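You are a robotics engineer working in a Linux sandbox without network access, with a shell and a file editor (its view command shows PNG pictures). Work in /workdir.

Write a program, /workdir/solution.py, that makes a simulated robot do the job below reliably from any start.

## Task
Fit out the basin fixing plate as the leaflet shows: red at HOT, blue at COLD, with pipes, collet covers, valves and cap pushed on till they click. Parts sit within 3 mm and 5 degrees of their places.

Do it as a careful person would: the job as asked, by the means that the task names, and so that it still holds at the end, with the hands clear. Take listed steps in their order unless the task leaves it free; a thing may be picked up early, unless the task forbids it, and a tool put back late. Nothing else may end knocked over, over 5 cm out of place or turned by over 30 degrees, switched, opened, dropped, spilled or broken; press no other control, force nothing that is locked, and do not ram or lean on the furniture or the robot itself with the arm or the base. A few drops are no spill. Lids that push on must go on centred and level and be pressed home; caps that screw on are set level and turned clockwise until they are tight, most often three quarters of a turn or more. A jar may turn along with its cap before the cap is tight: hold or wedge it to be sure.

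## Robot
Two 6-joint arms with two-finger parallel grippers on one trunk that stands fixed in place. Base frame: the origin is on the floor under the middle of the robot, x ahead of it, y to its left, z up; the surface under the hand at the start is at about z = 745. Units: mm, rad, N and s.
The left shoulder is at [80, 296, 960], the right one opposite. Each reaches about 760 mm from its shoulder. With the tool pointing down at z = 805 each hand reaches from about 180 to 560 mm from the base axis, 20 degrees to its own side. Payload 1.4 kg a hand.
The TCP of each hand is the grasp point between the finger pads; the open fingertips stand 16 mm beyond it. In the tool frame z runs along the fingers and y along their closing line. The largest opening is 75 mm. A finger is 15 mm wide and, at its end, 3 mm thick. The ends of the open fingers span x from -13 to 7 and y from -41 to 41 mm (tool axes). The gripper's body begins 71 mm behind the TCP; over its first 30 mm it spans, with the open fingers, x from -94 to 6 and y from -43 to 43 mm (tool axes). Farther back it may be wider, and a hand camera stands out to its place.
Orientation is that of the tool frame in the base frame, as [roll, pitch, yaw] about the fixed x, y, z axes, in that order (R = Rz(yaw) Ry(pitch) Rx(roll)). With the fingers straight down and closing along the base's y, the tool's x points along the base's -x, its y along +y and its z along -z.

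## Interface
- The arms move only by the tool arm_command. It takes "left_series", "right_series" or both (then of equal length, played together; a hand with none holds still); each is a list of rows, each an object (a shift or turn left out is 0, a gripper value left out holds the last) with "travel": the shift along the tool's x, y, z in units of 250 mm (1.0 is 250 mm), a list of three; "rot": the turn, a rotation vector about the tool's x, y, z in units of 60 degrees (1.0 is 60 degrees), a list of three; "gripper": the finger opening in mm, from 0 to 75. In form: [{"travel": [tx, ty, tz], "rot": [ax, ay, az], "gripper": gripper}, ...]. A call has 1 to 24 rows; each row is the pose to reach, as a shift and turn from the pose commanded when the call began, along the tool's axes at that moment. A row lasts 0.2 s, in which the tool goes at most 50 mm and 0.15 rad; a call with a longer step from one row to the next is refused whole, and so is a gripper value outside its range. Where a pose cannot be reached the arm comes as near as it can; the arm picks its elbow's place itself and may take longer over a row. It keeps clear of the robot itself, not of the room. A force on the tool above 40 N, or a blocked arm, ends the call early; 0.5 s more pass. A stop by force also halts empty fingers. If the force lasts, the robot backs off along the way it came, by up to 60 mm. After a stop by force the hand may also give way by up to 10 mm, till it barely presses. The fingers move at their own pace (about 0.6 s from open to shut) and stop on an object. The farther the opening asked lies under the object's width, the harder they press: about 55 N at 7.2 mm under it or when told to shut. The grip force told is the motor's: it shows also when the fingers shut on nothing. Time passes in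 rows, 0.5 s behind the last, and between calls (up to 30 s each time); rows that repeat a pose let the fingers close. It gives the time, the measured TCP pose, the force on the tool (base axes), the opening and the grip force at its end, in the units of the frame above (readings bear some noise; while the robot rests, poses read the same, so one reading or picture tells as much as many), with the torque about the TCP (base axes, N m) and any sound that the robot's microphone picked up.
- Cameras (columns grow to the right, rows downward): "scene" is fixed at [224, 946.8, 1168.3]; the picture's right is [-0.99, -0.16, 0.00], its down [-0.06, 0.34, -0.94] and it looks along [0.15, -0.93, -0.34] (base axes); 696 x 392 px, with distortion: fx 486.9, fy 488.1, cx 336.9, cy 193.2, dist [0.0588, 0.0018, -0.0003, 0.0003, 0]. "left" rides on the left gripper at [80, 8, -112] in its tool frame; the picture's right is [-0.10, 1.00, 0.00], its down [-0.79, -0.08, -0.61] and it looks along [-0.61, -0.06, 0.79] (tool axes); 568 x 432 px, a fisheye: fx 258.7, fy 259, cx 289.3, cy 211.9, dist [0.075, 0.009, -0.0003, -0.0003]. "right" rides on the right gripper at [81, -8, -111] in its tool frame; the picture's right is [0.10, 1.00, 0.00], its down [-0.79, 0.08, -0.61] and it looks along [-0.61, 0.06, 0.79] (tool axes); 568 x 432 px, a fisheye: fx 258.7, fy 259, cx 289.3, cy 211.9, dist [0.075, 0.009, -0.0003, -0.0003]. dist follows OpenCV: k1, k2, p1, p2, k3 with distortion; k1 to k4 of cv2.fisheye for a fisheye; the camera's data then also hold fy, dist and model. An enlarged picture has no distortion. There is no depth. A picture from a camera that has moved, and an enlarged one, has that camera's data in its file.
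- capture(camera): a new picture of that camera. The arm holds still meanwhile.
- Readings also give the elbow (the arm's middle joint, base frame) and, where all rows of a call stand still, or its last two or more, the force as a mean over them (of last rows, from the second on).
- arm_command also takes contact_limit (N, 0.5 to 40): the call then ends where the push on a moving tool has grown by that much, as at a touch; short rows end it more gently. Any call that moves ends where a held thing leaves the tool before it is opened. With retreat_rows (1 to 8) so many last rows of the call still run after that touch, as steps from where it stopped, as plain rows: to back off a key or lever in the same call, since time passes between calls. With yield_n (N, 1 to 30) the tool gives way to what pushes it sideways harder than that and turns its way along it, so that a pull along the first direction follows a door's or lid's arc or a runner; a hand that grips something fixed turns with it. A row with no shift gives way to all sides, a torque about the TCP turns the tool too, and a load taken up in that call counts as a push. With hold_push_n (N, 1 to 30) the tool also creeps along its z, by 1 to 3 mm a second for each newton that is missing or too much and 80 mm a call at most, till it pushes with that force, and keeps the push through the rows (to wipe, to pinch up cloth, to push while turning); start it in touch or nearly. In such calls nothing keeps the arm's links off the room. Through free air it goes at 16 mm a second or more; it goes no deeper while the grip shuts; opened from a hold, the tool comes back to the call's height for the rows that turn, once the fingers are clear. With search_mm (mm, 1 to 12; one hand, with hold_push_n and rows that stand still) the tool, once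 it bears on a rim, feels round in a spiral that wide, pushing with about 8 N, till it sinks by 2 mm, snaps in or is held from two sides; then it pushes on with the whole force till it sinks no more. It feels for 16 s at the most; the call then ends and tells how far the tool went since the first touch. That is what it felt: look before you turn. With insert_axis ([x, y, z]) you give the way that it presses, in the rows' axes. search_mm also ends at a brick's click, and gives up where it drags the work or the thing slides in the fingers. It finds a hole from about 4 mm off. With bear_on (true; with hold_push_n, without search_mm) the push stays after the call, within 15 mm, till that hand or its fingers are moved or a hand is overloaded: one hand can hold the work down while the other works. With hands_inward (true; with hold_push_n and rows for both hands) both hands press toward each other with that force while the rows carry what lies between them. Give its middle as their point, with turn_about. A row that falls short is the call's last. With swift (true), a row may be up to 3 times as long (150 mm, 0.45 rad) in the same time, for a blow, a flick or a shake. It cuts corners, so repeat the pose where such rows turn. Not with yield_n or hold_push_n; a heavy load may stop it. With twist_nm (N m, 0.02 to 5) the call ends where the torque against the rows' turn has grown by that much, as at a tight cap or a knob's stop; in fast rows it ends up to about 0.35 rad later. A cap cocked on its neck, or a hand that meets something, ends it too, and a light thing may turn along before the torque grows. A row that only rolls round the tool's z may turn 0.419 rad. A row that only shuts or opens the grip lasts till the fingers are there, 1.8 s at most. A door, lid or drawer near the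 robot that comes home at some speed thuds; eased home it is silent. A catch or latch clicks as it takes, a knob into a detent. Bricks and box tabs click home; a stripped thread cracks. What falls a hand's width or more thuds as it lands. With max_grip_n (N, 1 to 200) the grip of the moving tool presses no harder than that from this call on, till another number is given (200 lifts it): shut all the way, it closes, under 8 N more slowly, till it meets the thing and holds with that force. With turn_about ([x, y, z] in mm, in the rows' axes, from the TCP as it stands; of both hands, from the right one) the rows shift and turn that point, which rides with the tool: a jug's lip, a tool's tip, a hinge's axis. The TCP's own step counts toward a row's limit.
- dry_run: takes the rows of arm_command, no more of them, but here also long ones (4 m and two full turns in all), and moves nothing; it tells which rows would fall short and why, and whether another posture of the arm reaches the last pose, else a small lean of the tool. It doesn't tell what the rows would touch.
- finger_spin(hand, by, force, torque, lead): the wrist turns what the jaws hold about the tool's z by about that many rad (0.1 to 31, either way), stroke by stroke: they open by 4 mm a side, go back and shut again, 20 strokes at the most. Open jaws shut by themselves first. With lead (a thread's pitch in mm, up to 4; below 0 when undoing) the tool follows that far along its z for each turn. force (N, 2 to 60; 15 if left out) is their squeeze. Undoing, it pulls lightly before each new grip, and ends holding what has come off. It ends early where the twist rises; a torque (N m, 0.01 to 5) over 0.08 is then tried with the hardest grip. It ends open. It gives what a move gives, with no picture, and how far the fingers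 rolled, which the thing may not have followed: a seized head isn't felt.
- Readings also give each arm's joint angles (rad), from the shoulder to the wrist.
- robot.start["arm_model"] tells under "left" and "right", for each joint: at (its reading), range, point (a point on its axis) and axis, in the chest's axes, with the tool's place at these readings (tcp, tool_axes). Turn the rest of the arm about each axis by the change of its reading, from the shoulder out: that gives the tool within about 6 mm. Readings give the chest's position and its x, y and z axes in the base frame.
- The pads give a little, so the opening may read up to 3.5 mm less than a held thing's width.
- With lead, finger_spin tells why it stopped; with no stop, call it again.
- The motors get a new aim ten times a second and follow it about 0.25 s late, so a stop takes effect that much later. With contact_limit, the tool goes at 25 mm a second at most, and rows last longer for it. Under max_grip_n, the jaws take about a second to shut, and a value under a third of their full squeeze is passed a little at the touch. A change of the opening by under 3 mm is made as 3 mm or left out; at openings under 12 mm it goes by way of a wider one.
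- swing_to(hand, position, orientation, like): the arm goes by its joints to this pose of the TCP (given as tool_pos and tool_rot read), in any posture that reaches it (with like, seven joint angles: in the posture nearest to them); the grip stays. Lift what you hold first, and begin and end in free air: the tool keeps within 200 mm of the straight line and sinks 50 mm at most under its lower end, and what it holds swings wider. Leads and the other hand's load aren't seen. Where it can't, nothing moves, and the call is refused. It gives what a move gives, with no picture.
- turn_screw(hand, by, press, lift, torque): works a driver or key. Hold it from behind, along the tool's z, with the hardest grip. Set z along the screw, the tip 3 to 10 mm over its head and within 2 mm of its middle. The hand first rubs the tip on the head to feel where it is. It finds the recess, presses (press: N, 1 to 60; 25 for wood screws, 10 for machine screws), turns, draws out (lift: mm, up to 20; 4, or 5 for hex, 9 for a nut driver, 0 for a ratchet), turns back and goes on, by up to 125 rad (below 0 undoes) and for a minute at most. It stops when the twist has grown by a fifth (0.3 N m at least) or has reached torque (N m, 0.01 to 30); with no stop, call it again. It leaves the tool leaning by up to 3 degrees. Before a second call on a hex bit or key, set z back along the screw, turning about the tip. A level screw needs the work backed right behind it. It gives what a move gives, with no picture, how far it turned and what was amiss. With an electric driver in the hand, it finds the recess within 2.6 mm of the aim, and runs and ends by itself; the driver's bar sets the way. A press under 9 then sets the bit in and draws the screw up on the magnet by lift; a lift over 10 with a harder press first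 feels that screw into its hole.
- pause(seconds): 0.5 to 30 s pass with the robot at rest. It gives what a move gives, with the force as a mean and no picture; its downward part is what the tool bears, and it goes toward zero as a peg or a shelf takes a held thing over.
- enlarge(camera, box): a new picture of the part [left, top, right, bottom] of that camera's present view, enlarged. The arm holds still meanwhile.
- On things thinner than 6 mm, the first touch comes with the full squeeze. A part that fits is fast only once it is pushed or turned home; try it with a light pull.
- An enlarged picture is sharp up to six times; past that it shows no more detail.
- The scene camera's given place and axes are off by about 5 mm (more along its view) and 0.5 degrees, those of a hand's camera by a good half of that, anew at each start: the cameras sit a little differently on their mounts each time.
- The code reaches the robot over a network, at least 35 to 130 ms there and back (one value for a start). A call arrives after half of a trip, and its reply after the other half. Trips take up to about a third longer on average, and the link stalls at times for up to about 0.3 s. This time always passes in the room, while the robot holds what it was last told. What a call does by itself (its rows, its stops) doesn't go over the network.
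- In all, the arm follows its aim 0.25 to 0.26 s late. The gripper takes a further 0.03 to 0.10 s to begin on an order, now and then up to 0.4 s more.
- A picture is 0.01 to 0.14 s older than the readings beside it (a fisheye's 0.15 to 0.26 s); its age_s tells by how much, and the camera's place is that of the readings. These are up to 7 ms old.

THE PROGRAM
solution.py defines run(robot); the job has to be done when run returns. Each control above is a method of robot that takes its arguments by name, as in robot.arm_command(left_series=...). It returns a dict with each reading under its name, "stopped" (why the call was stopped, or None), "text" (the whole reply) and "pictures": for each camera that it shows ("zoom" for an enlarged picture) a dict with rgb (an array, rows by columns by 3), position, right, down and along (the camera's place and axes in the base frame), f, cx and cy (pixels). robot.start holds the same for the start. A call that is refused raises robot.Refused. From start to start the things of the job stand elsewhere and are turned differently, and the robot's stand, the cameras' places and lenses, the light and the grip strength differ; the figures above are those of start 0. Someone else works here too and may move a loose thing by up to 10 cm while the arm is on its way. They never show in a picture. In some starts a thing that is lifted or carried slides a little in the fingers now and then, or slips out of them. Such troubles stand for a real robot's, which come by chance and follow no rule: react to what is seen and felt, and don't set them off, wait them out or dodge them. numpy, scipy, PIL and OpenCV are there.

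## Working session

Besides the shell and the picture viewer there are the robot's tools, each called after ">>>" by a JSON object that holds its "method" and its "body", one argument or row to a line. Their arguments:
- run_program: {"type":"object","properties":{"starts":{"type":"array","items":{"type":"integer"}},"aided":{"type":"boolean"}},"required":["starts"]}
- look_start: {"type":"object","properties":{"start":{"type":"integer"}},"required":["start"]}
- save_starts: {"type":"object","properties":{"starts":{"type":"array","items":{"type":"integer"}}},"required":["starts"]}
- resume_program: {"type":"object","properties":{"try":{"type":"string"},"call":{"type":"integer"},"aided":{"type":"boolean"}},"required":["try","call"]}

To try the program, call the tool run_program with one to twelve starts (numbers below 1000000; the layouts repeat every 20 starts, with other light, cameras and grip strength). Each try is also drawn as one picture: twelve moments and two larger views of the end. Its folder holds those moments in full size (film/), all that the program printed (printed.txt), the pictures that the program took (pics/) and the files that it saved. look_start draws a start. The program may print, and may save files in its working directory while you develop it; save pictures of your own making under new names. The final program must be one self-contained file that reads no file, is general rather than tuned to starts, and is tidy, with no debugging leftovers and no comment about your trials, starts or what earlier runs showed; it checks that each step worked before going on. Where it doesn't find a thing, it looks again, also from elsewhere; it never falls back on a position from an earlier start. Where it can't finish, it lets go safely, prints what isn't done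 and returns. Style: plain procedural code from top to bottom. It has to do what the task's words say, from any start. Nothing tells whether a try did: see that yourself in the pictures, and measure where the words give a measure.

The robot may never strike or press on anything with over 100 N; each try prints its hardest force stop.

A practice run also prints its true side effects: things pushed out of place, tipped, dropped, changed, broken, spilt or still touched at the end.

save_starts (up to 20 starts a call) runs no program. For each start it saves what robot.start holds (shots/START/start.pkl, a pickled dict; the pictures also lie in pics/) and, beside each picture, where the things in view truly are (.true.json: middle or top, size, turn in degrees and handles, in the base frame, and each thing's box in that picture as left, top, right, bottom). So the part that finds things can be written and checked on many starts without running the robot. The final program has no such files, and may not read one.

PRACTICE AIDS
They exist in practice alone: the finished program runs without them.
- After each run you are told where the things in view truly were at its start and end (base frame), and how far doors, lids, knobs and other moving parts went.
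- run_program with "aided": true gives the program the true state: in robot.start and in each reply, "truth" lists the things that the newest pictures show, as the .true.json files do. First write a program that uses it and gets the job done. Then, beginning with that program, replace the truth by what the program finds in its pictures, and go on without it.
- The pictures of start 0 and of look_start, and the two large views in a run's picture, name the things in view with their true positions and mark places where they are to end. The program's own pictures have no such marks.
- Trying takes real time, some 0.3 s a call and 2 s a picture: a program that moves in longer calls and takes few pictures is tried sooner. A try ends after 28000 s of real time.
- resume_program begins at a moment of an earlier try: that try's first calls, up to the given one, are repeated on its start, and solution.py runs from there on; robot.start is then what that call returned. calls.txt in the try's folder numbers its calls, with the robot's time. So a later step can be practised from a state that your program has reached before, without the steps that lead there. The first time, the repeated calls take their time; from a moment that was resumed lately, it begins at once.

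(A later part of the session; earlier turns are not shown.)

```bash
cd /workdir && cat dev/src/70_survey* dev/src/75_plan*
```

```text
# ---------------------------------------------------------------- the first look round

PARKINGS = np.array([(swing, *fold, 1.57, 0) for fold in ((-0.3, 1.7, 1.1), (-0.6, 2.3, 0.8)) for swing in (-0.9, -0.45, -1.35)])
# For the left hand, in the robot's frame: the tool's place, azimuth, tilt and roll.
LOOKS = [(380, 330, 960, 10, 0, 0), (470, 400, 910, 15, 10, -50), (500, 300, 930, 0, 15, 45), (510, 170, 920, -15, 15, 0),
         (520, 60, 930, -30, 35, 0), (450, 60, 930, -65, 25, -40), (400, 80, 920, -25, 5, 60), (330, 150, 880, -20, 10, -60),
         (400, 230, 930, 30, 30, 20), (300, 300, 1000, 0, 25, 0)]


def look_postures(hand, shift):
    side = SIDE[hand]
    postures = [joints_for(hand, pose(np.add((x, y, z), shift) * (1, side, 1), tool_axes(side * azimuth, tilt)) @ turn(Z, side * roll))
                for x, y, z, azimuth, tilt, roll in LOOKS]
    return [q for q in postures if ease(q) > 0]


def choose_parking(hand):
    """The parked posture that keeps farthest out of the scene camera's view of the work."""
    work = np.array([(x, y, z) for x in (480, 640) for y in (-160, 40, 240) for z in (760, 900)], float)
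    lines = np.linspace(work, WORLD["scene"]["T"][:3, 3], 50).reshape(-1, 3)
    ARM[hand]["parked"] = max(PARKINGS, key=lambda q: clearance(lines, arm_shapes(hand, q), 40).min())


def aim_scene_camera(robot):
    """Corrects the scene camera's pose by the plate in its picture."""
    scene, plate = WORLD["scene"], WORLD["plate"]
    scene["T"] = WORLD["base"] @ scene["T"]
    view, axes = snap(robot, "scene", apply(plate, PLATE["middle"]), 150), scene["T"][:3, :3]
    starts = [shifted(plate, axes @ (right, down, 0)) for right in range(-24, 25, 4) for down in range(-24, 25, 4)]
    fits = [fit_pose(PLATE, T, [view], things()[1:], (2, 2, 1.4, 1, 1, 0.7, 0.5, 0.4), near_pose(PLATE, T, (1.5, 1.5, 2), (8, 8, 20), axes))
            for T in sorted(starts, key=lambda T: edge_evidence([view], PLATE, T, [], 1.5))[-4:]]
    T, found = max(fits, key=lambda fit: fit[1])
    scene.update(T=plate @ inverse(T) @ scene["T"], sure=bool(found > 0.35))
    #D log('scene', [round(float(f[1]), 2) for f in fits], axes.T @ (T[:3, 3] - plate[:3, 3]), np.degrees(spin_of(T[:3, :3])) * 10); jpg('scene', view, [(PLATE, T)])


def survey(robot):
    """Looks round with both hands, learns the arms' errors and finds the plate, the leaflet and the parts."""
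    views = []
    for hand in SIDE:
        choose_parking(hand)
        follow(robot, hand, joint_line(posture(hand), ARM[hand]["parked"]), rest=0)
    for shift in ((0, 0, 0), (-25, -20, 25)):
        for hand in SIDE:
            for q in look_postures(hand, shift):
                follow(robot, hand, joint_line(posture(hand), q))
                views.append(snap(robot, hand))
            follow(robot, hand, joint_line(posture(hand), ARM[hand]["parked"]), rest=0)
        points, misfit = fit_arms(views, *adjust_bundle(views))
        #D log('misfit', misfit)
        learn_casts(views)
        plate = find_plate(views)
        if plate is not None:
            WORLD["leaflet"] = find_leaflet(set_work_frame(views, points, plate))
            spot_all(list(PART.values()), views)
            aim_scene_camera(robot)
            return
    raise Trouble("the fixing plate was not found")


# ---------------------------------------------------------------- planning grips and ways

TIP = 10.5
STAND_OFF = 45.0
LEEWAY = 2.0
SPINS = 24
PATCH_PITCH = 24.0
NOWHERE = np.full((1, 3), 1e4)
FINGER_SKIN = {side: skin(FINGERS[side], 5) for side in (1, -1)}
PALM_SKIN = {hand: skin(PALM[hand], 12) for hand in SIDE}


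def hand_skin(hand, opening):
    return np.vstack([FINGER_SKIN[side] + side * opening / 2 * Y for side in (1, -1)] + [PALM_SKIN[hand]])


def room(hand, q, opening, obstacles, load=None):
    """The least gap (mm) that a posture leaves round the arm and the points it carries; less counts the farther from the tips."""
    T, links = true_tool(hand, q, 0, ARM[hand]["error"]), apply(WORLD["base"], chain(hand, q)[0][1:])
    points = hand_skin(hand, opening) if load is None else np.vstack([hand_skin(hand, opening), load])
    gaps = clearance(apply(T, points), obstacles, 32) - 0.03 * (np.linalg.norm(points * (1, 0, 1) - TIP * Z, axis=1) - 15).clip(0)
    arm = np.vstack([np.linspace(links[0], links[1], 8), np.linspace(links[1], links[2], 3)])
    return min(gaps.min(), clearance(arm, obstacles, 70).min() - 38)


def travel(robot, hand, goal, grip=None):
    """Takes the arm by its joints to a posture or a tool pose, over whatever is in the way."""
    regain_aim(robot, hand)
    arm, obstacles = ARM[hand], things() + hand_and_load(OTHER[hand])
    start, goal = posture(hand), goal if goal.ndim == 1 else motor_angles(hand, goal)
    if ease(goal) < 0:
        raise Trouble("a place is out of reach")
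    load = apply(arm["held"], skin(arm["part"]["body"], 8)) if arm["part"] else None
    opening = max(arm["opening"], grip or 0)
    ends = [room(hand, q, opening, obstacles, load) for q in (start, goal)]

    def spare(corners):
        least = 99.0
        for a, b in zip(corners, corners[1:]):
            for q in np.linspace(a, b, int(abs(b - a).max() / 0.05) + 2)[1:]:
                wanted = min(18, *(0.7 * gap + 40 * abs(q - end).max() for gap, end in zip(ends, (start, goal))))
                least = min(least, room(hand, q, opening, obstacles, load) - wanted)
                if least < -10:
                    return least
        return least

    def raised(q, by):
        return np.clip(q - by * np.array([0, 1, -0.25 * (by > 0.2), 0, 0, 0]), JOINT_LOW + 0.05, JOINT_HIGH - 0.05)

    rises = sorted(((a, b) for a in (0, 0.15, 0.3, 0.5, 0.8) for b in (0, 0.15, 0.3, 0.5, 0.8)), key=sum)
    best, most = None, -10
    for a, b in rises:
        corners = [start] + [raised(q, by) for q, by in ((start, a), (goal, b)) if by] + [goal]
        gap = spare(corners)
        if gap > most:
            best, most = corners, gap
        if gap >= 0:
            break
    #D log('   travel', hand, (a, b), most, np.array(ends))
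    if best is None:
        raise Trouble("no way is free for the arm")
    if not follow(robot, hand, [q for a, b in zip(best, best[1:]) for q in joint_line(a, b)], grip=grip):
        raise Trouble("the arm was stopped on its way")
    regain_aim(robot, hand)


def grasps(kind):
    """Tool poses in a part's frame. Round parts are taken across, at each lean from SPINS sides; the patch by a long edge."""
    if kind == "patch":
        return np.array([turn(Z, side) @ pose((-39, along, 6)) @ turn(Z, slant) @ turn(Y, 90) @ turn(Z, roll)
                         for side in (0, 180) for along in range(-75, 76, 15) for slant in range(-40, 41, 10) for roll in (90, -90)])
    result = []
    for lean in np.arange(-30, 46, 7.5) if kind in RINGS else np.arange(-127.5, 128, 7.5):
        least = 1.6 + 5.5 * np.cos(np.radians(lean)) + 6.2 * abs(np.sin(np.radians(lean)))
        result += [pose(max(height, least) * Z, tool_axes(360 * k / SPINS, lean)) @ pose(-TIP * Z)
                   for height in GRIP_HEIGHTS[kind] for k in range(SPINS)]
    return np.array(result)


def is_low_patch(part, T):
    return part["kind"] == "patch" and T[2, 3] < BLOCK_TOP - 10


def tipped(T, grasp, edge):
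    """The patch at T with its gripped side turned up about the near (-1) or the far (1) lower edge."""
    side = -np.sign(grasp[0, 3])
    return T @ pose(45 * edge * side * X) @ turn(Y, side * PATCH_PITCH) @ pose(-45 * edge * side * X)


def reach_pose(part, T, grasp):
    """The tool's pose for taking a part at T. For a low patch it is pitched, with the lower finger just under the edge."""
    return tipped(T, grasp, -1) @ pose(7 * Z) @ grasp if is_low_patch(part, T) else T @ grasp


def opening_for(part, taking):
    return min(WIDTH[part["kind"]] + (20 if taking and part["kind"] != "waste" else 12), 75)


def rise_for(part, T):
    """How far a part at T has to be lifted straight up to be free."""
    if on_its_axis(part, T):
        return max(part["entry"] - T[2, 3], 0) + 30
    return 50.0 if part["kind"] == "patch" else 42.0


def grip_room(hand, part, T, grasp, taking, obstacles):
    """The room to spare (mm) for coming to a part at T, and for lifting it from there; below zero it cuts into the margins."""
    at, opening, spare = reach_pose(part, T, grasp), opening_for(part, taking), 4.0
    shut = tipped(T, grasp, 1) @ grasp if is_low_patch(part, T) else at
    itself, margin = ([], 1.5) if part["kind"] == "patch" else ([(part["body"], T)], 3.5)
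    coming = [(at, 0.7), (shifted(at, 3 * Z), margin)] + [(at @ pose(-back * Z), margin) for back in (15, 30, STAND_OFF)]
    checks = [(place, wanted, opening, itself) for place, wanted in coming]
    checks += [(shifted(shut, share * rise_for(part, T) * Z), 3.5, WIDTH[part["kind"]], []) for share in (0.33, 0.66, 1)]
    for k, (place, wanted, width, more) in enumerate(checks):
        q = motor_angles(hand, place)
        gap = room(hand, q, width, obstacles + more) - wanted if ease(q) > 0.04 else -np.inf
        if gap < -2 * LEEWAY:
            return gap
        spare = min(spare, gap) if 0 < k < len(coming) or gap < 0 else spare
    return spare


def tightness(spare):
    """The cost of a grip with this room to spare."""
    return 0.3 * (4 - spare) + 2.5 * max(-spare, 0) if spare > -LEEWAY else np.inf


def free_spots(part, avoid):
    """Level places in front of the robot with nothing near them."""
    grid = apply(WORLD["base"], np.c_[np.mgrid[270:500:20, -440:441:20].reshape(2, -1).T, np.zeros(12 * 45)])
    others, spots = things(part), []
    inward = np.minimum(140 - abs(grid[:, 0] + 20), 440 - abs(grid[:, 1]))
    grid[:, 2] = np.where(inward > 0, 0, BENCH)
    tall = [(solid(body["hulls"][1:]), T) if body is BOARD else (body, T) for body, T in others if body is not BENCH_TOP]
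    gap = np.minimum(clearance(grid + 6 * Z, tall, 110), np.linalg.norm(grid[:, None, :2] - avoid[:, :2], axis=2).min(1))
    level = abs(inward) > (24 if part["body"]["radius"] < 30 else 36)
    for k in np.argsort(-gap):
        if level[k] and gap[k] > 52 and all(np.linalg.norm(grid[k] - other) > 55 for other in spots):
            spots.append(grid[k])
    return spots[:36]


def stopovers(part, avoid):
    """Poses in which a part can be set down on its way: each with whether it may be turned about its axis, and a cost."""
    kind, result = part["kind"], []
    lying = [turn(Y, 85) @ turn(Z, roll) for roll in (90, -90)] if kind == "valve" else [turn(Y, 90)]
    for spot_at in free_spots(part, avoid) if kind != "patch" else ():
        if kind != "pipe":
            result.append((pose(spot_at), True, 0.0))
        if kind not in RINGS and (part["pose"] is None or part["pose"][2, 2] < 0.7):
            for T in (turn(Z, yaw) @ rest for yaw in range(0, 360, 30) for rest in lying):
                result.append((shifted(T, spot_at - apply(T, part["body"]["middle"]) * (1, 1, 0) - lowest(part["body"], T) * Z), False, 1.0))
    return result


def grip_costs(part, T, options):
    """For each hand and grasp of a part at T, a cost by the arm's posture; infinite where it cannot be."""
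    tools = np.array([reach_pose(part, T, grasp) for grasp in options]) if part["kind"] == "patch" else T @ options
    outline = np.array([(-94, 0, -58, 1), (97, 0, -112, 1), (0, 43, -71, 1), (0, -43, -71, 1)], float)
    above = (tools[:, 2] @ outline.T).min(1) > BENCH
    costs = np.full((2, len(options)), np.inf)
    for k, hand in enumerate(SIDE):
        error = ARM[hand]["error"]
        q = joints_for(hand, inverse(true_base(hand, error)) @ tools[above]) - error[:6]
        cost = 4 * (0.35 - ease(q)).clip(0) + 0.3 * (q[:, 4] - np.pi / 2) ** 2 + 0.05 * q[:, 5] ** 2
        costs[k, above] = np.where(ease(q) > 0.07 + 0.02 * WEIGHT[part["kind"]], cost, np.inf)
    closing_slope, tilt = abs(tools[:, 2, 1]), np.arccos(-tools[:, 2, 2].clip(-1, 1))
    return costs + (0 if part["kind"] == "patch" else 3 * closing_slope ** 2 + 0.5 * tilt ** 2)


def plan(part, obstacles, avoid=None):
    """The first leg (hand, grasp, where to) of the cheapest way to get a part to its seat, or None.

    With points to avoid, the goal is any free spot away from them. The legs between go by stopovers.
    """
    kind, options = part["kind"], grasps(part["kind"])
    seats = [(seat_of(part) @ turn(Z, yaw), kind not in ("valve", "patch"), 0.0) for yaw in ((0, 180) if kind == "patch" else (0,))]
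    between_legs = [] if on_its_axis(part, part["pose"]) else stopovers(part, NOWHERE if avoid is None else avoid)
    places = [(part["pose"], False, 0.0)] + (seats if avoid is None else []) + between_legs
    last_goal = len(seats) if avoid is None else len(places) - 1
    costs = np.stack([grip_costs(part, T, options) + extra for T, _, extra in places], 1)
    lean = np.degrees(np.arccos(-options[:, 2, 2].clip(-1, 1)))
    if kind == "patch":
        costs[:, 0] += (options[:, 1, 3] / 60) ** 2 + 2 * options[:, 1, 2] ** 2
    elif avoid is None and kind in CLICKING:
        costs[:, 1] += 0.03 * (GRIP_HEIGHTS[kind][0] - (options @ (0, 0, TIP, 1))[:, 2]).clip(0)
        costs[:, 1] += 2 * (options[:, 2, 0] > 0) + (lean / 45) ** 2 + np.where(lean > 46, 4 if kind != "valve" and between_legs else np.inf, 0)
    index = np.arange(len(options))
    nodes = [(p, k) for p, (_, round_, _) in enumerate(places) for k in range(SPINS if round_ else 1)]
    place = np.array([p for p, _ in nodes])
    grasp = np.array([index - index % SPINS + (index + k) % SPINS if k else index for _, k in nodes])
    goals, checked = (place > 0) & (place <= last_goal), np.zeros(costs.shape, bool)

    def check(h, p, g):
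        if not checked[h, p, g] and np.isfinite(costs[h, p, g]):
            costs[h, p, g] += tightness(grip_room(list(SIDE)[h], part, places[p][0], options[g], p == 0 or p > last_goal, obstacles))
        checked[h, p, g] = True

    for h, p, g in np.argwhere(np.isfinite(costs[:, :1 + len(seats) * (avoid is None)])):
        check(h, p, g)
    for _ in range(150):
        table = costs[:, place[:, None], grasp]
        to_go = np.where(goals, 0, np.inf)
        for _ in range(3):
            holding = (table + to_go[:, None])[:, 1:].min(1)
            to_go = np.where(goals, 0, 3 + (table + holding[:, None]).min((0, 2)))
        if not np.isfinite(to_go[0]):
            return None
        node, legs = 0, []
        while not goals[node]:
            h, g = np.unravel_index((table[:, node] + holding).argmin(), holding.shape)
            after = 1 + (table[h, 1:, g] + to_go[1:]).argmin()
            legs, node = legs + [(h, g, node, after)], after
        steps = [(h, place[n], grasp[n, g]) for h, g, *ends in legs for n in ends]
        if all(checked[step] for step in steps):
            break
        for step in steps:
            check(*step)
    h, g, _, after = legs[0]
    #D log('plan', part['name'], to_go[0], [(list(SIDE)[h], round(lean[g] * np.sign(options[g, 2, 0] * -1 + 1e-9)), 'seat' if goals[b] and avoid is None else (places[place[b]][0][:3, 3].round().astype(int).tolist(), round(angle(places[place[b]][0][:3, 2], Z)))) for h, g, a, b in legs], 'spots', len(places))
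    return list(SIDE)[h], options[g], places[place[after]][0] @ turn(Z, 360 * nodes[after][1] / SPINS)


def plan_handover(part, obstacles):
    """A way for the patch from one hand to the other: hand, grasp, the place in the air, the other's grasp and the seat."""
    options = grasps("patch")
    off_centre = (options[:, 1, 3] / 90) ** 2 + options[:, 1, 2] ** 2
    seats = [seat_of(part) @ turn(Z, yaw) for yaw in (0, 180)]

    def usable(T, taking):
        costs = grip_costs(part, T, options) + off_centre
        for h, g in np.argwhere(np.isfinite(costs)):
            costs[h, g] += tightness(grip_room(list(SIDE)[h], part, T, options[g], taking, obstacles))
        return costs

    taking, placing = usable(part["pose"], True), np.array([usable(seat, False) for seat in seats])
    places = [WORLD["base"] @ pose((x, y, 1010)) @ turn(Z, yaw) for x in (500, 550) for y in (-80, 0, 80) for yaw in range(0, 360, 30)]
    holding = np.array([grip_costs(part, T, options) for T in places])
    ways = []
    for h, hand in enumerate(SIDE):
        first, second = (np.flatnonzero(np.isfinite(costs)) for costs in (taking[h], placing[:, 1 - h].min(0)))
        air = holding[:, h][:, first, None] + holding[:, 1 - h][:, None, second]
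        total = air.min(0) + taking[h, first, None] + placing[:, 1 - h, second].min(0)
        ways += [(total[a, b], hand, first[a], second[b], air[:, a, b].argmin()) for a, b in np.argwhere(np.isfinite(total))]
    for _, hand, first, second, place in sorted(ways):
        other, T = OTHER[hand], places[place]
        if all(clearance(apply(options[second] @ pose(-coming * Z), hand_skin(other, 50)),
                         hand_shapes(hand, options[first] @ pose(-leaving * Z), 50)).min() > 15
               for coming, leaving in ((0, 0), (STAND_OFF, 0), (0, STAND_OFF))):
            if min(grip_room(who, part, T, options[g], True, obstacles) for who, g in ((hand, first), (other, second))) >= 0:
                #D log('handover plan', _, hand, options[first][:3, 3], options[first][:3, 2], options[second][:3, 3], options[second][:3, 2], show(T), heading(T[:3, 0]))
                return hand, options[first], T, options[second], seats[placing[:, list(SIDE).index(other), second].argmin()]
    return None


def plan_leg(part, obstacles):
    return plan(part, obstacles) or (plan_handover(part, obstacles) if part["kind"] == "patch" else None)
```

```bash
cd /workdir && cat dev/src/80_skills*
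```

```text
# ---------------------------------------------------------------- looking at parts

def look_twice(robot, hand, point, radius):
    """Enlarged pictures from the hand and, across its view, from the scene camera."""
    return [snap(robot, camera, point, radius) for camera in [hand] + ["scene"] * int(WORLD["scene"]["sure"])]


def look_at_plate(robot, hand, point, radius, part, T):
    """Both pictures of a part at the plate, in the frame of the arm's readings, and the move from the work frame to that one."""
    views, patch = look_twice(robot, hand, point, radius), PART["patch"]
    body, at = (patch["body"], patch["pose"]) if patch["fitted"] and part is not patch else (PLATE, WORLD["plate"])
    others = [thing for thing in things(part) if thing[0] is not body] + [(part["body"], T)]
    hold = near_pose(body, at, (0.15, 0.15, 0.15), (1, 1, 0.7))
    fits = [fit_pose(body, at, [view], others, (2, 1.4, 1, 0.7, 0.5, 0.35, 0.3), hold) for view in views]
    shifts = [new @ inverse(at) if found > 0.25 else np.eye(4) for new, found in fits]
    #D log('  anchor', *[x for (new, found), shift in zip(fits, shifts) for x in (found, apply(shift, point) - point)])
    return [dict(view, T=shifts[0] @ inverse(shift) @ view["T"]) for view, shift in zip(views, shifts)], shifts[0]


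def refit(part, views):
    """A part's pose in close views, sought from several starts round where it was seen, and the share of its edges found."""
    body, T, others = part["body"], part["pose"], things(part)
    lean, height = (1, 0.3) if T[2, 2] > 1 - 1e-9 else (8, 3)

    def best_fit(starts):
        fits = [fit_pose(body, start, views, others, (3, 2, 1.4, 1, 0.7), near_rest(part, start, (lean, lean, 15), (8, 8, height)), 200)[0]
                for start in starts]
        return max(fits, key=lambda fit: edge_evidence(views, body, fit, others))

    around = [shifted(T, (x, y, 0)) for x in range(-16, 17, 4) for y in range(-16, 17, 4)]
    T = best_fit([T] + sorted(around, key=lambda start: edge_evidence(views[:1], body, start, [], 1.5))[-3:])
    if part["kind"] in RINGS and (lean > 1 or fit_pose(body, T, views, others, (0.4,))[1] < 0.5):
        lean, height, middle = 8, 3, apply(T, body["middle"])
        level = nudged(T, np.r_[spin_of(aligned(T[:3, 2], Z)), 0, 0, 0], middle)
        T = best_fit([T, level] + [nudged(level, np.r_[turn(Z, yaw)[:3, 0] * tilt, 0, 0, 0], middle)
                                   for tilt in (0.35, 0.7) for yaw in range(0, 360, 45)])
    return best_variant(part, T, views, others, (lean, lean, 10), (5, 5, height))


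def confirm(robot, hand, part):
    """Takes a close look at a part; tells whether it still lies about where it was seen, and notes just where."""
    body, point = part["body"], apply(part["pose"], part["body"]["middle"])
    views = [snap(robot, hand, point, body["radius"] + 22)]
    #D dump('confirm_%d' % _ST['n'], dict(views=views, name=part['name'], pose=part['pose']))
    T, found = refit(part, views)
    colours = colour_match(views, body, T)[0]
    #D log('  confirm', part['name'], found, colours, show(T), 'moved', np.array(apart(T, part['pose']))); jpgs('confirm', views, [(body, T)])
    if found < 0.3 or colours < 0.25:
        part["missed"].append(point)
        return False
    if part["kind"] not in ("valve", "patch"):
        T = pose(T[:3, 3], aligned(part["pose"][:3, 2], T[:3, 2]) @ part["pose"][:3, :3])
    part["pose"] = laid_flat(part, T)
    return True


def viewpoints(hand, point):
    """Postures from which the hand's camera shows a point from well above and from different sides."""
    result, obstacles = [], things()
    outward = heading(point - apply(WORLD["base"], (60, 300 * SIDE[hand], 0)))
    for swing in (0, 45, -45):
        for tilt in (-10, 10, 30, 50):
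            T = pose(point, tool_axes(outward + swing, tilt))
            q = motor_angles(hand, shifted(T, 60 * Z) @ pose((-25, 0, -80)))
            if ease(q) > 0.1 and room(hand, q, 75, obstacles) > 25:
                result.append(q)
                break
    return result


def search(robot, part):
    """Finds a part anew: first round where it last was, then with both hands all over the bench."""
    lose_sight_of(part)
    views, near = [], None if part["last"] is None else apply(part["last"], part["body"]["middle"]) * (1, 1, 0.3)
    hands = sorted(SIDE, key=lambda hand: 0 if near is None else -SIDE[hand] * apply(inverse(WORLD["base"]), near)[1])
    rounds = [] if near is None else [(hands[0], viewpoints(hands[0], near))]
    rounds += [(hand, look_postures(hand, shift)[first::2]) for first, shift in ((0, (0, 0, 40)), (1, (-20, 0, 40))) for hand in hands]
    for hand, postures in rounds:
        park(robot, OTHER[hand])
        for q in postures:
            if room(hand, q, 75, things()) > 20:
                travel(robot, hand, q, grip=75)
                views.append(snap(robot, hand))
        if views:
            #D dump('search_%d' % _ST['n'], dict(views=views, name=part['name'])); save_state('search')
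            spot_all([part], views)
        if part["pose"] is not None:
            return
    raise Trouble(f"the {part['name']} was not found")


def find_in_hand(hand, views):
    """Notes how the part lies in the fingers now; it may have slid."""
    arm, at = ARM[hand], tool(hand)
    body, T, flat = arm["part"]["body"], at @ arm["held"], arm["part"]["kind"] == "patch"
    axes = at[:3, :3] if flat else np.c_[np.cross(at[:3, 1], T[:3, 2]), at[:3, 1], T[:3, 2]]

    def fit(start):
        hold = near_pose(body, start, (2.5, 6, 2.5) if flat else (1, 6, 6), (4, 2 if flat else 0.7, 4), axes)
        return fit_pose(body, start, views, things(), (3, 2, 1.4, 1, 0.7, 0.5, 0.35, 0.3), hold)

    slides = [nudged(T, np.r_[np.radians(swing) * axes[:, 1], axes @ (out, 0, down)], apply(at, TIP * Z))
              for swing in (-16, -8, 0, 8, 16) for out in (-4, 0, 4) for down in (-8, -4, 0, 4)]
    likeliest = max(slides, key=lambda start: edge_evidence(views, body, start, [], 1.2))
    fits = [fit(T), fit(likeliest)]
    new, found = fits[1] if fits[1][1] > fits[0][1] + 0.03 else fits[0]
    #D log('  in hand', [round(float(f[1]), 2) for f in fits], 'shift', axes.T @ (new[:3, 3] - T[:3, 3]), 'turn', axes.T @ np.degrees(spin_of(new[:3, :3] @ T[:3, :3].T)))
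    if found < 0.25:
        raise Trouble(f"the {arm['part']['name']} is not as expected in the fingers")
    arm["held"] = inverse(at) @ new
    #D jpgs('inhand', views, [(body, new)])


def look_in_hand(robot, hand):
    body = ARM[hand]["part"]["body"]
    find_in_hand(hand, look_twice(robot, hand, apply(held_pose(hand), body["middle"]), body["radius"] + 15))


def find_seat(part, goal, views, shift, carried):
    """The seat as these views show it, by the pipe that the part goes on or else by the plate."""
    below = [other for other in PART.values() if other["kind"] in ("pipe", "waste") and other["fitted"]
             and other["seat"][1, 3] == part["seat"][1, 3] and part["kind"] != "patch"]
    body, T, lean = (below[0]["body"], below[0]["pose"], 0.5) if below else (PLATE, WORLD["plate"], 0.15)
    others = [(other, shift @ at) for other, at in things() if other is not body] + [carried]
    hold = near_pose(body, shift @ T, (lean, lean, 0.15), (1, 1, 0.7))
    new, found = fit_pose(body, shift @ T, views, others, (1.4, 1, 0.7, 0.5, 0.35, 0.3), hold)
    #D log('  seat', found, show(new), 'moved', new[:3, 3] - (shift @ T)[:3, 3]); jpgs('hover', views, [(body, new), carried])
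    if not below:
        return new @ inverse(T) @ goal
    return pose(apply(new, (goal[2, 3] - FLOOR) * Z), aligned(goal[:3, 2], new[:3, 2]) @ goal[:3, :3])


def is_home(robot, hand, part):
    """Looks where a part has come to lie, if need be from more sides, and tells whether that is its seat."""
    body, start, seat = part["body"], part["pose"], seat_of(part)
    point, views = apply(start, body["middle"]), []
    for q in [None] + viewpoints(hand, point):
        if q is not None:
            travel(robot, hand, q)
        more, shift = look_at_plate(robot, hand, point, max(body["radius"] + 15, 55), part, start)
        views += [dict(view, T=inverse(shift) @ view["T"], hand=[(b, inverse(shift) @ at) for b, at in view["hand"]]) for view in more]
        hold = near_pose(body, start, (2, 2, 5), (1.5, 1.5, 3))
        T, found = fit_pose(body, start, views, things(part), (3, 2, 1.4, 1, 0.7, 0.5, 0.35, 0.3), hold)
        local = inverse(seat) @ T
        twist = (heading(local[:3, 0]) + 90) % 180 - 90 if part["kind"] == "patch" else heading(local[:3, 0])
        #D log('  home?', part['name'], found, show(local), 'twist', twist); jpgs('home', views[-2:], [(body, T)] + things(part)[:1] + things(part)[4 + len(WORLD['leaflet']):])
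        seated = np.linalg.norm(local[:3, 3]) < 2.5 and angle(local[:3, 2], Z) < 4
        if found > 0.25 and seated and (abs(twist) < 4 or part["kind"] not in ("valve", "patch")):
            part["pose"] = T if part["kind"] in ("patch", "rose", "collar") else seat @ turn(Z, twist)
            return True
    part["pose"] = laid_flat(part, T)
    if found <= 0.25:
        lose_sight_of(part)
    return False


# ---------------------------------------------------------------- handling parts

HOVER = 12.0
TRIALS = [(0, 0), (0, 0), (0, 0), (1.2, 0), (-1.2, 0), (0, 1.2), (0, -1.2), (0, 0)]


def park(robot, hand):
    if abs(posture(hand) - ARM[hand]["parked"]).max() > 0.15:
        travel(robot, hand, ARM[hand]["parked"])


def shut_on(robot, hand, part):
    """Shuts the fingers; tells whether they then stand as wide as the part is."""
    send(robot, hand, [ARM[hand]["aim"]], grip=0, max_grip_n=PATCH_SQUEEZE if part["kind"] == "patch" else 200)
    return -5 < ARM[hand]["opening"] - WIDTH[part["kind"]] < 2.5


def as_gripped(part, held):
    """A part's pose in the tool's axes once the fingers have drawn it between their faces."""
    axis = held[:3, 2]
    wanted = np.sign(axis[1]) * Y if part["kind"] == "patch" else unit(axis * (1, 0, 1))
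    held = nudged(held, np.r_[spin_of(aligned(axis, wanted)), 0, 0, 0], TIP * Z)
    return shifted(held, -apply(held, 6 * Z)[1] * Y)


def take(robot, hand, part, grasp):
    """Grips a part. Returns False, with the hand empty, if the part lies otherwise than was planned for."""
    arm, planned = ARM[hand], reach_pose(part, part["pose"], grasp)
    park(robot, OTHER[hand])
    travel(robot, hand, planned @ pose(-STAND_OFF * Z), grip=opening_for(part, True))
    if not confirm(robot, hand, part):
        lose_sight_of(part)
        return False
    target = reach_pose(part, part["pose"], grasp)
    if max(apart(planned, target)) > 15 or grip_room(hand, part, part["pose"], grasp, True, things(part)) < -LEEWAY - 0.5:
        return False
    tips = apply(target, TIP * Z)
    glide(robot, hand, target @ pose(-16 * Z))
    settle(robot, hand, target @ pose(-16 * Z), tips - 16 * target[:3, 2], 2.5, 2.5, 3, tries=3)
    glide(robot, hand, shifted(target, 0.7 * Z), pace=4)
    settle(robot, hand, target, tips, 1.3, 0.8, 2, tries=6)
    held = inverse(tool(hand)) @ part["pose"]
    #D log('  at grasp', (inverse(target) @ tool(hand) @ pose(TIP * Z))[:3, 3] - TIP * Z, apart(target, tool(hand))[1], arm['force'])
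    if is_low_patch(part, part["pose"]):
        glide(robot, hand, tipped(part["pose"], grasp, 1) @ grasp, pace=3, free=False)
        held = inverse(grasp)
    if not shut_on(robot, hand, part):
        #D log('  bad grip', arm['opening'])
        let_go(robot, hand, opening_for(part, True))
        raise Trouble(f"the fingers missed the {part['name']}")
    arm.update(part=part, held=as_gripped(part, held), load=WEIGHT[part["kind"]])
    lose_sight_of(part)
    #D status('gripped', hand)
    return True


def let_go(robot, hand, opening):
    """Opens the fingers and draws them back; a part that they held is taken to stay where it is."""
    arm = ARM[hand]
    if arm["part"]:
        arm["part"]["pose"] = held_pose(hand)
    arm.update(part=None, held=None, load=0.0)
    send(robot, hand, [arm["aim"]], grip=opening)
    glide(robot, hand, tool(hand) @ pose(-STAND_OFF * Z), pace=6, free=False)
    regain_aim(robot, hand)


def lift(robot, hand):
    glide(robot, hand, shifted(tool(hand), rise_for(ARM[hand]["part"], held_pose(hand)) * Z), pace=6, free=False)
    #D status('lifted', hand)


def carry_over(robot, hand, goal):
    """Brings the part in the hand above its goal."""
    travel(robot, hand, shifted(goal, rise_for(ARM[hand]["part"], goal) * Z) @ inverse(ARM[hand]["held"]))


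def hand_over(robot, hand, grasp):
    """The other hand takes the patch from this one."""
    giver, other = ARM[hand], OTHER[hand]
    part = giver["part"]
    look_in_hand(robot, hand)
    target = held_pose(hand) @ grasp
    travel(robot, other, target @ pose(-STAND_OFF * Z), grip=50)
    glide(robot, other, target, pace=5)
    settle(robot, other, target, target[:3, 3], 2, 2, 1.5, tries=5)
    held = inverse(tool(other)) @ held_pose(hand)
    gripped = shut_on(robot, other, part)
    #D log('  second grip', ARM[other]['opening'], (inverse(target) @ tool(other))[:3, 3], ARM[other]['force'])
    if not gripped:
        let_go(robot, other, 50)
        raise Trouble("the second hand missed the patch")
    ARM[other].update(part=part, held=as_gripped(part, held), load=giver["load"])
    giver.update(part=None, held=None, load=0.0)
    follow(robot, other, [posture(other)], free=False)
    follow(robot, hand, [posture(hand)], grip=50, free=False)
    let_go(robot, hand, 50)
    #D status('handed', other)
    park(robot, hand)


def set_down(robot, hand, goal):
    """Puts the part in the hand down at a stopover."""
    arm = ARM[hand]
    part = arm["part"]
    middle = apply(goal, part["body"]["middle"])
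    above = shifted(goal, 4 * Z) @ inverse(arm["held"])
    glide(robot, hand, above, pace=6)
    settle(robot, hand, above, middle + 4 * Z, 4, 1.5, 1, tries=5)
    for _ in range(3):
        gap = lowest(part["body"], held_pose(hand)) - lowest(part["body"], goal)
        if gap > 0.3:
            glide(robot, hand, shifted(tool(hand), -(gap + 1) * Z), pace=2, free=False)
    #D status('set down', hand)
    let_go(robot, hand, opening_for(part, True))
    part["pose"] = shifted(goal, (apply(part["pose"], part["body"]["middle"]) - middle) * (1, 1, 0))


def press(robot, hand, forces, depth=-np.inf):
    """Pushes the part in the hand straight down with each force (N) in turn, till it clicks or sinks to a depth; then eases off."""
    arm, clicks = ARM[hand], heard(*CLICKS)
    middle = arm["trail"].mean(0)
    easy = arm["q"] + middle
    for force in forces:
        aim = chain(hand, easy + give(hand, posture(hand), -force * Z, arm["held"][:3, 3]))[1]
        done = send(robot, hand, [between(arm["aim"], aim, share) for share in (0.33, 0.66, 1, 1, 1, 1)])
        #D status('press %d' % force, hand)
        if heard(*CLICKS) > clicks or held_pose(hand)[2, 3] < depth or not done:
            break
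    send(robot, hand, [between(arm["aim"], chain(hand, arm["q"] + middle)[1], share) for share in (0.33, 0.66, 1, 1, 1)])
    #D status('eased', hand)
    check_grip(hand)


def is_over(robot, hand, mouth, point):
    """Looks whether the foot of the part in the hand is in line with a mouth, however it has swung in the fingers."""
    arm = ARM[hand]
    part, held = arm["part"], arm["held"]
    find_in_hand(hand, look_at_plate(robot, hand, point, max(part["body"]["radius"] + 15, 55), part, held_pose(hand))[0])
    off = held_pose(hand)[:3, 3] - mouth
    #D log('  over?', off)
    if np.hypot(*off[:2]) > 3.5 or off[2] > -3.5:
        return False
    arm["held"] = held
    return True


def thread(robot, hand, goal, entry, hover):
    """Starts the part in the hand into or over what it meets with its foot at that height; returns its seat as seen."""
    arm = ARM[hand]
    part, up = arm["part"], entry - goal[2, 3]
    body, degrees = part["body"], 0.5 if part["kind"] == "patch" else 2.0
    for trial, offset in enumerate(TRIALS):
        above = goal @ pose((up + hover) * Z)
        glide(robot, hand, above @ inverse(arm["held"]), pace=5, free=not trial)
        settle(robot, hand, above @ inverse(arm["held"]), above[:3, 3], 2, 2, degrees, tries=4)
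        point = apply(goal, (up + body["middle"][2]) * Z)
        views, shift = look_at_plate(robot, hand, point, max(body["radius"] + 15, 55), part, held_pose(hand))
        find_in_hand(hand, views)
        seat = find_seat(part, goal, views, shift, (body, held_pose(hand)))
        mouth = apply(seat, up * Z)
        stroke = motion_matrix(hand, posture(hand), mouth)[3:, 1]
        start = mouth + 3.5 * stroke / stroke[2] + (*offset, 0)
        settle(robot, hand, pose(start, seat[:3, :3]) @ inverse(arm["held"]), start, 0.55, 1.5, degrees)
        #D log('  settled', held_pose(hand)[:3, 3] - start, angle(held_pose(hand)[:3, 2], Z))
        if angle(held_pose(hand)[:3, 2], seat[:3, 2]) > 5:
            raise Trouble(f"the {part['name']} cannot be held upright over its seat")
        step = (held_pose(hand)[2, 3] - mouth[2] + 8) / -stroke[2] * np.eye(6)[1]
        follow(robot, hand, [posture(hand) + step * share for share in np.linspace(0.2, 1, 5)], free=False)
        #D log('  stroke', trial, held_pose(hand)[:3, 3] - mouth); status('stroke', hand)
        if held_pose(hand)[2, 3] > mouth[2] - 5:
            press(robot, hand, [3, 6, 9], mouth[2] - 5.5)
        went = held_pose(hand)[:3, 3] - mouth
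        if went[2] < -5 and (np.hypot(*went[:2]) < 3.5 or is_over(robot, hand, mouth, point)):
            return seat
        glide(robot, hand, shifted(tool(hand), (hover - went[2]) * Z), pace=4, free=False)
    raise Trouble(f"the {part['name']} does not go on")


def push_home(robot, hand, seat):
    """Slides the part in the hand down to its seat, presses it home and lets go."""
    arm, clicks, pops = ARM[hand], heard(*CLICKS), heard("pop")
    part = arm["part"]
    for _ in range(4):
        glide(robot, hand, shifted(seat, -1 * Z) @ inverse(arm["held"]), pace=4, free=False)
        #D status('down', hand)
        if held_pose(hand)[2, 3] < seat[2, 3] + (3.5 if part["kind"] in CLICKING else 1):
            break
        press(robot, hand, [6])
    if part["kind"] in CLICKING and heard(*CLICKS) == clicks:
        press(robot, hand, [10, 16, 22, 28, 34])
    let_go(robot, hand, opening_for(part, False))
    part["clicked"] = (part["clicked"] or heard(*CLICKS) > clicks) and heard("pop") == pops
```

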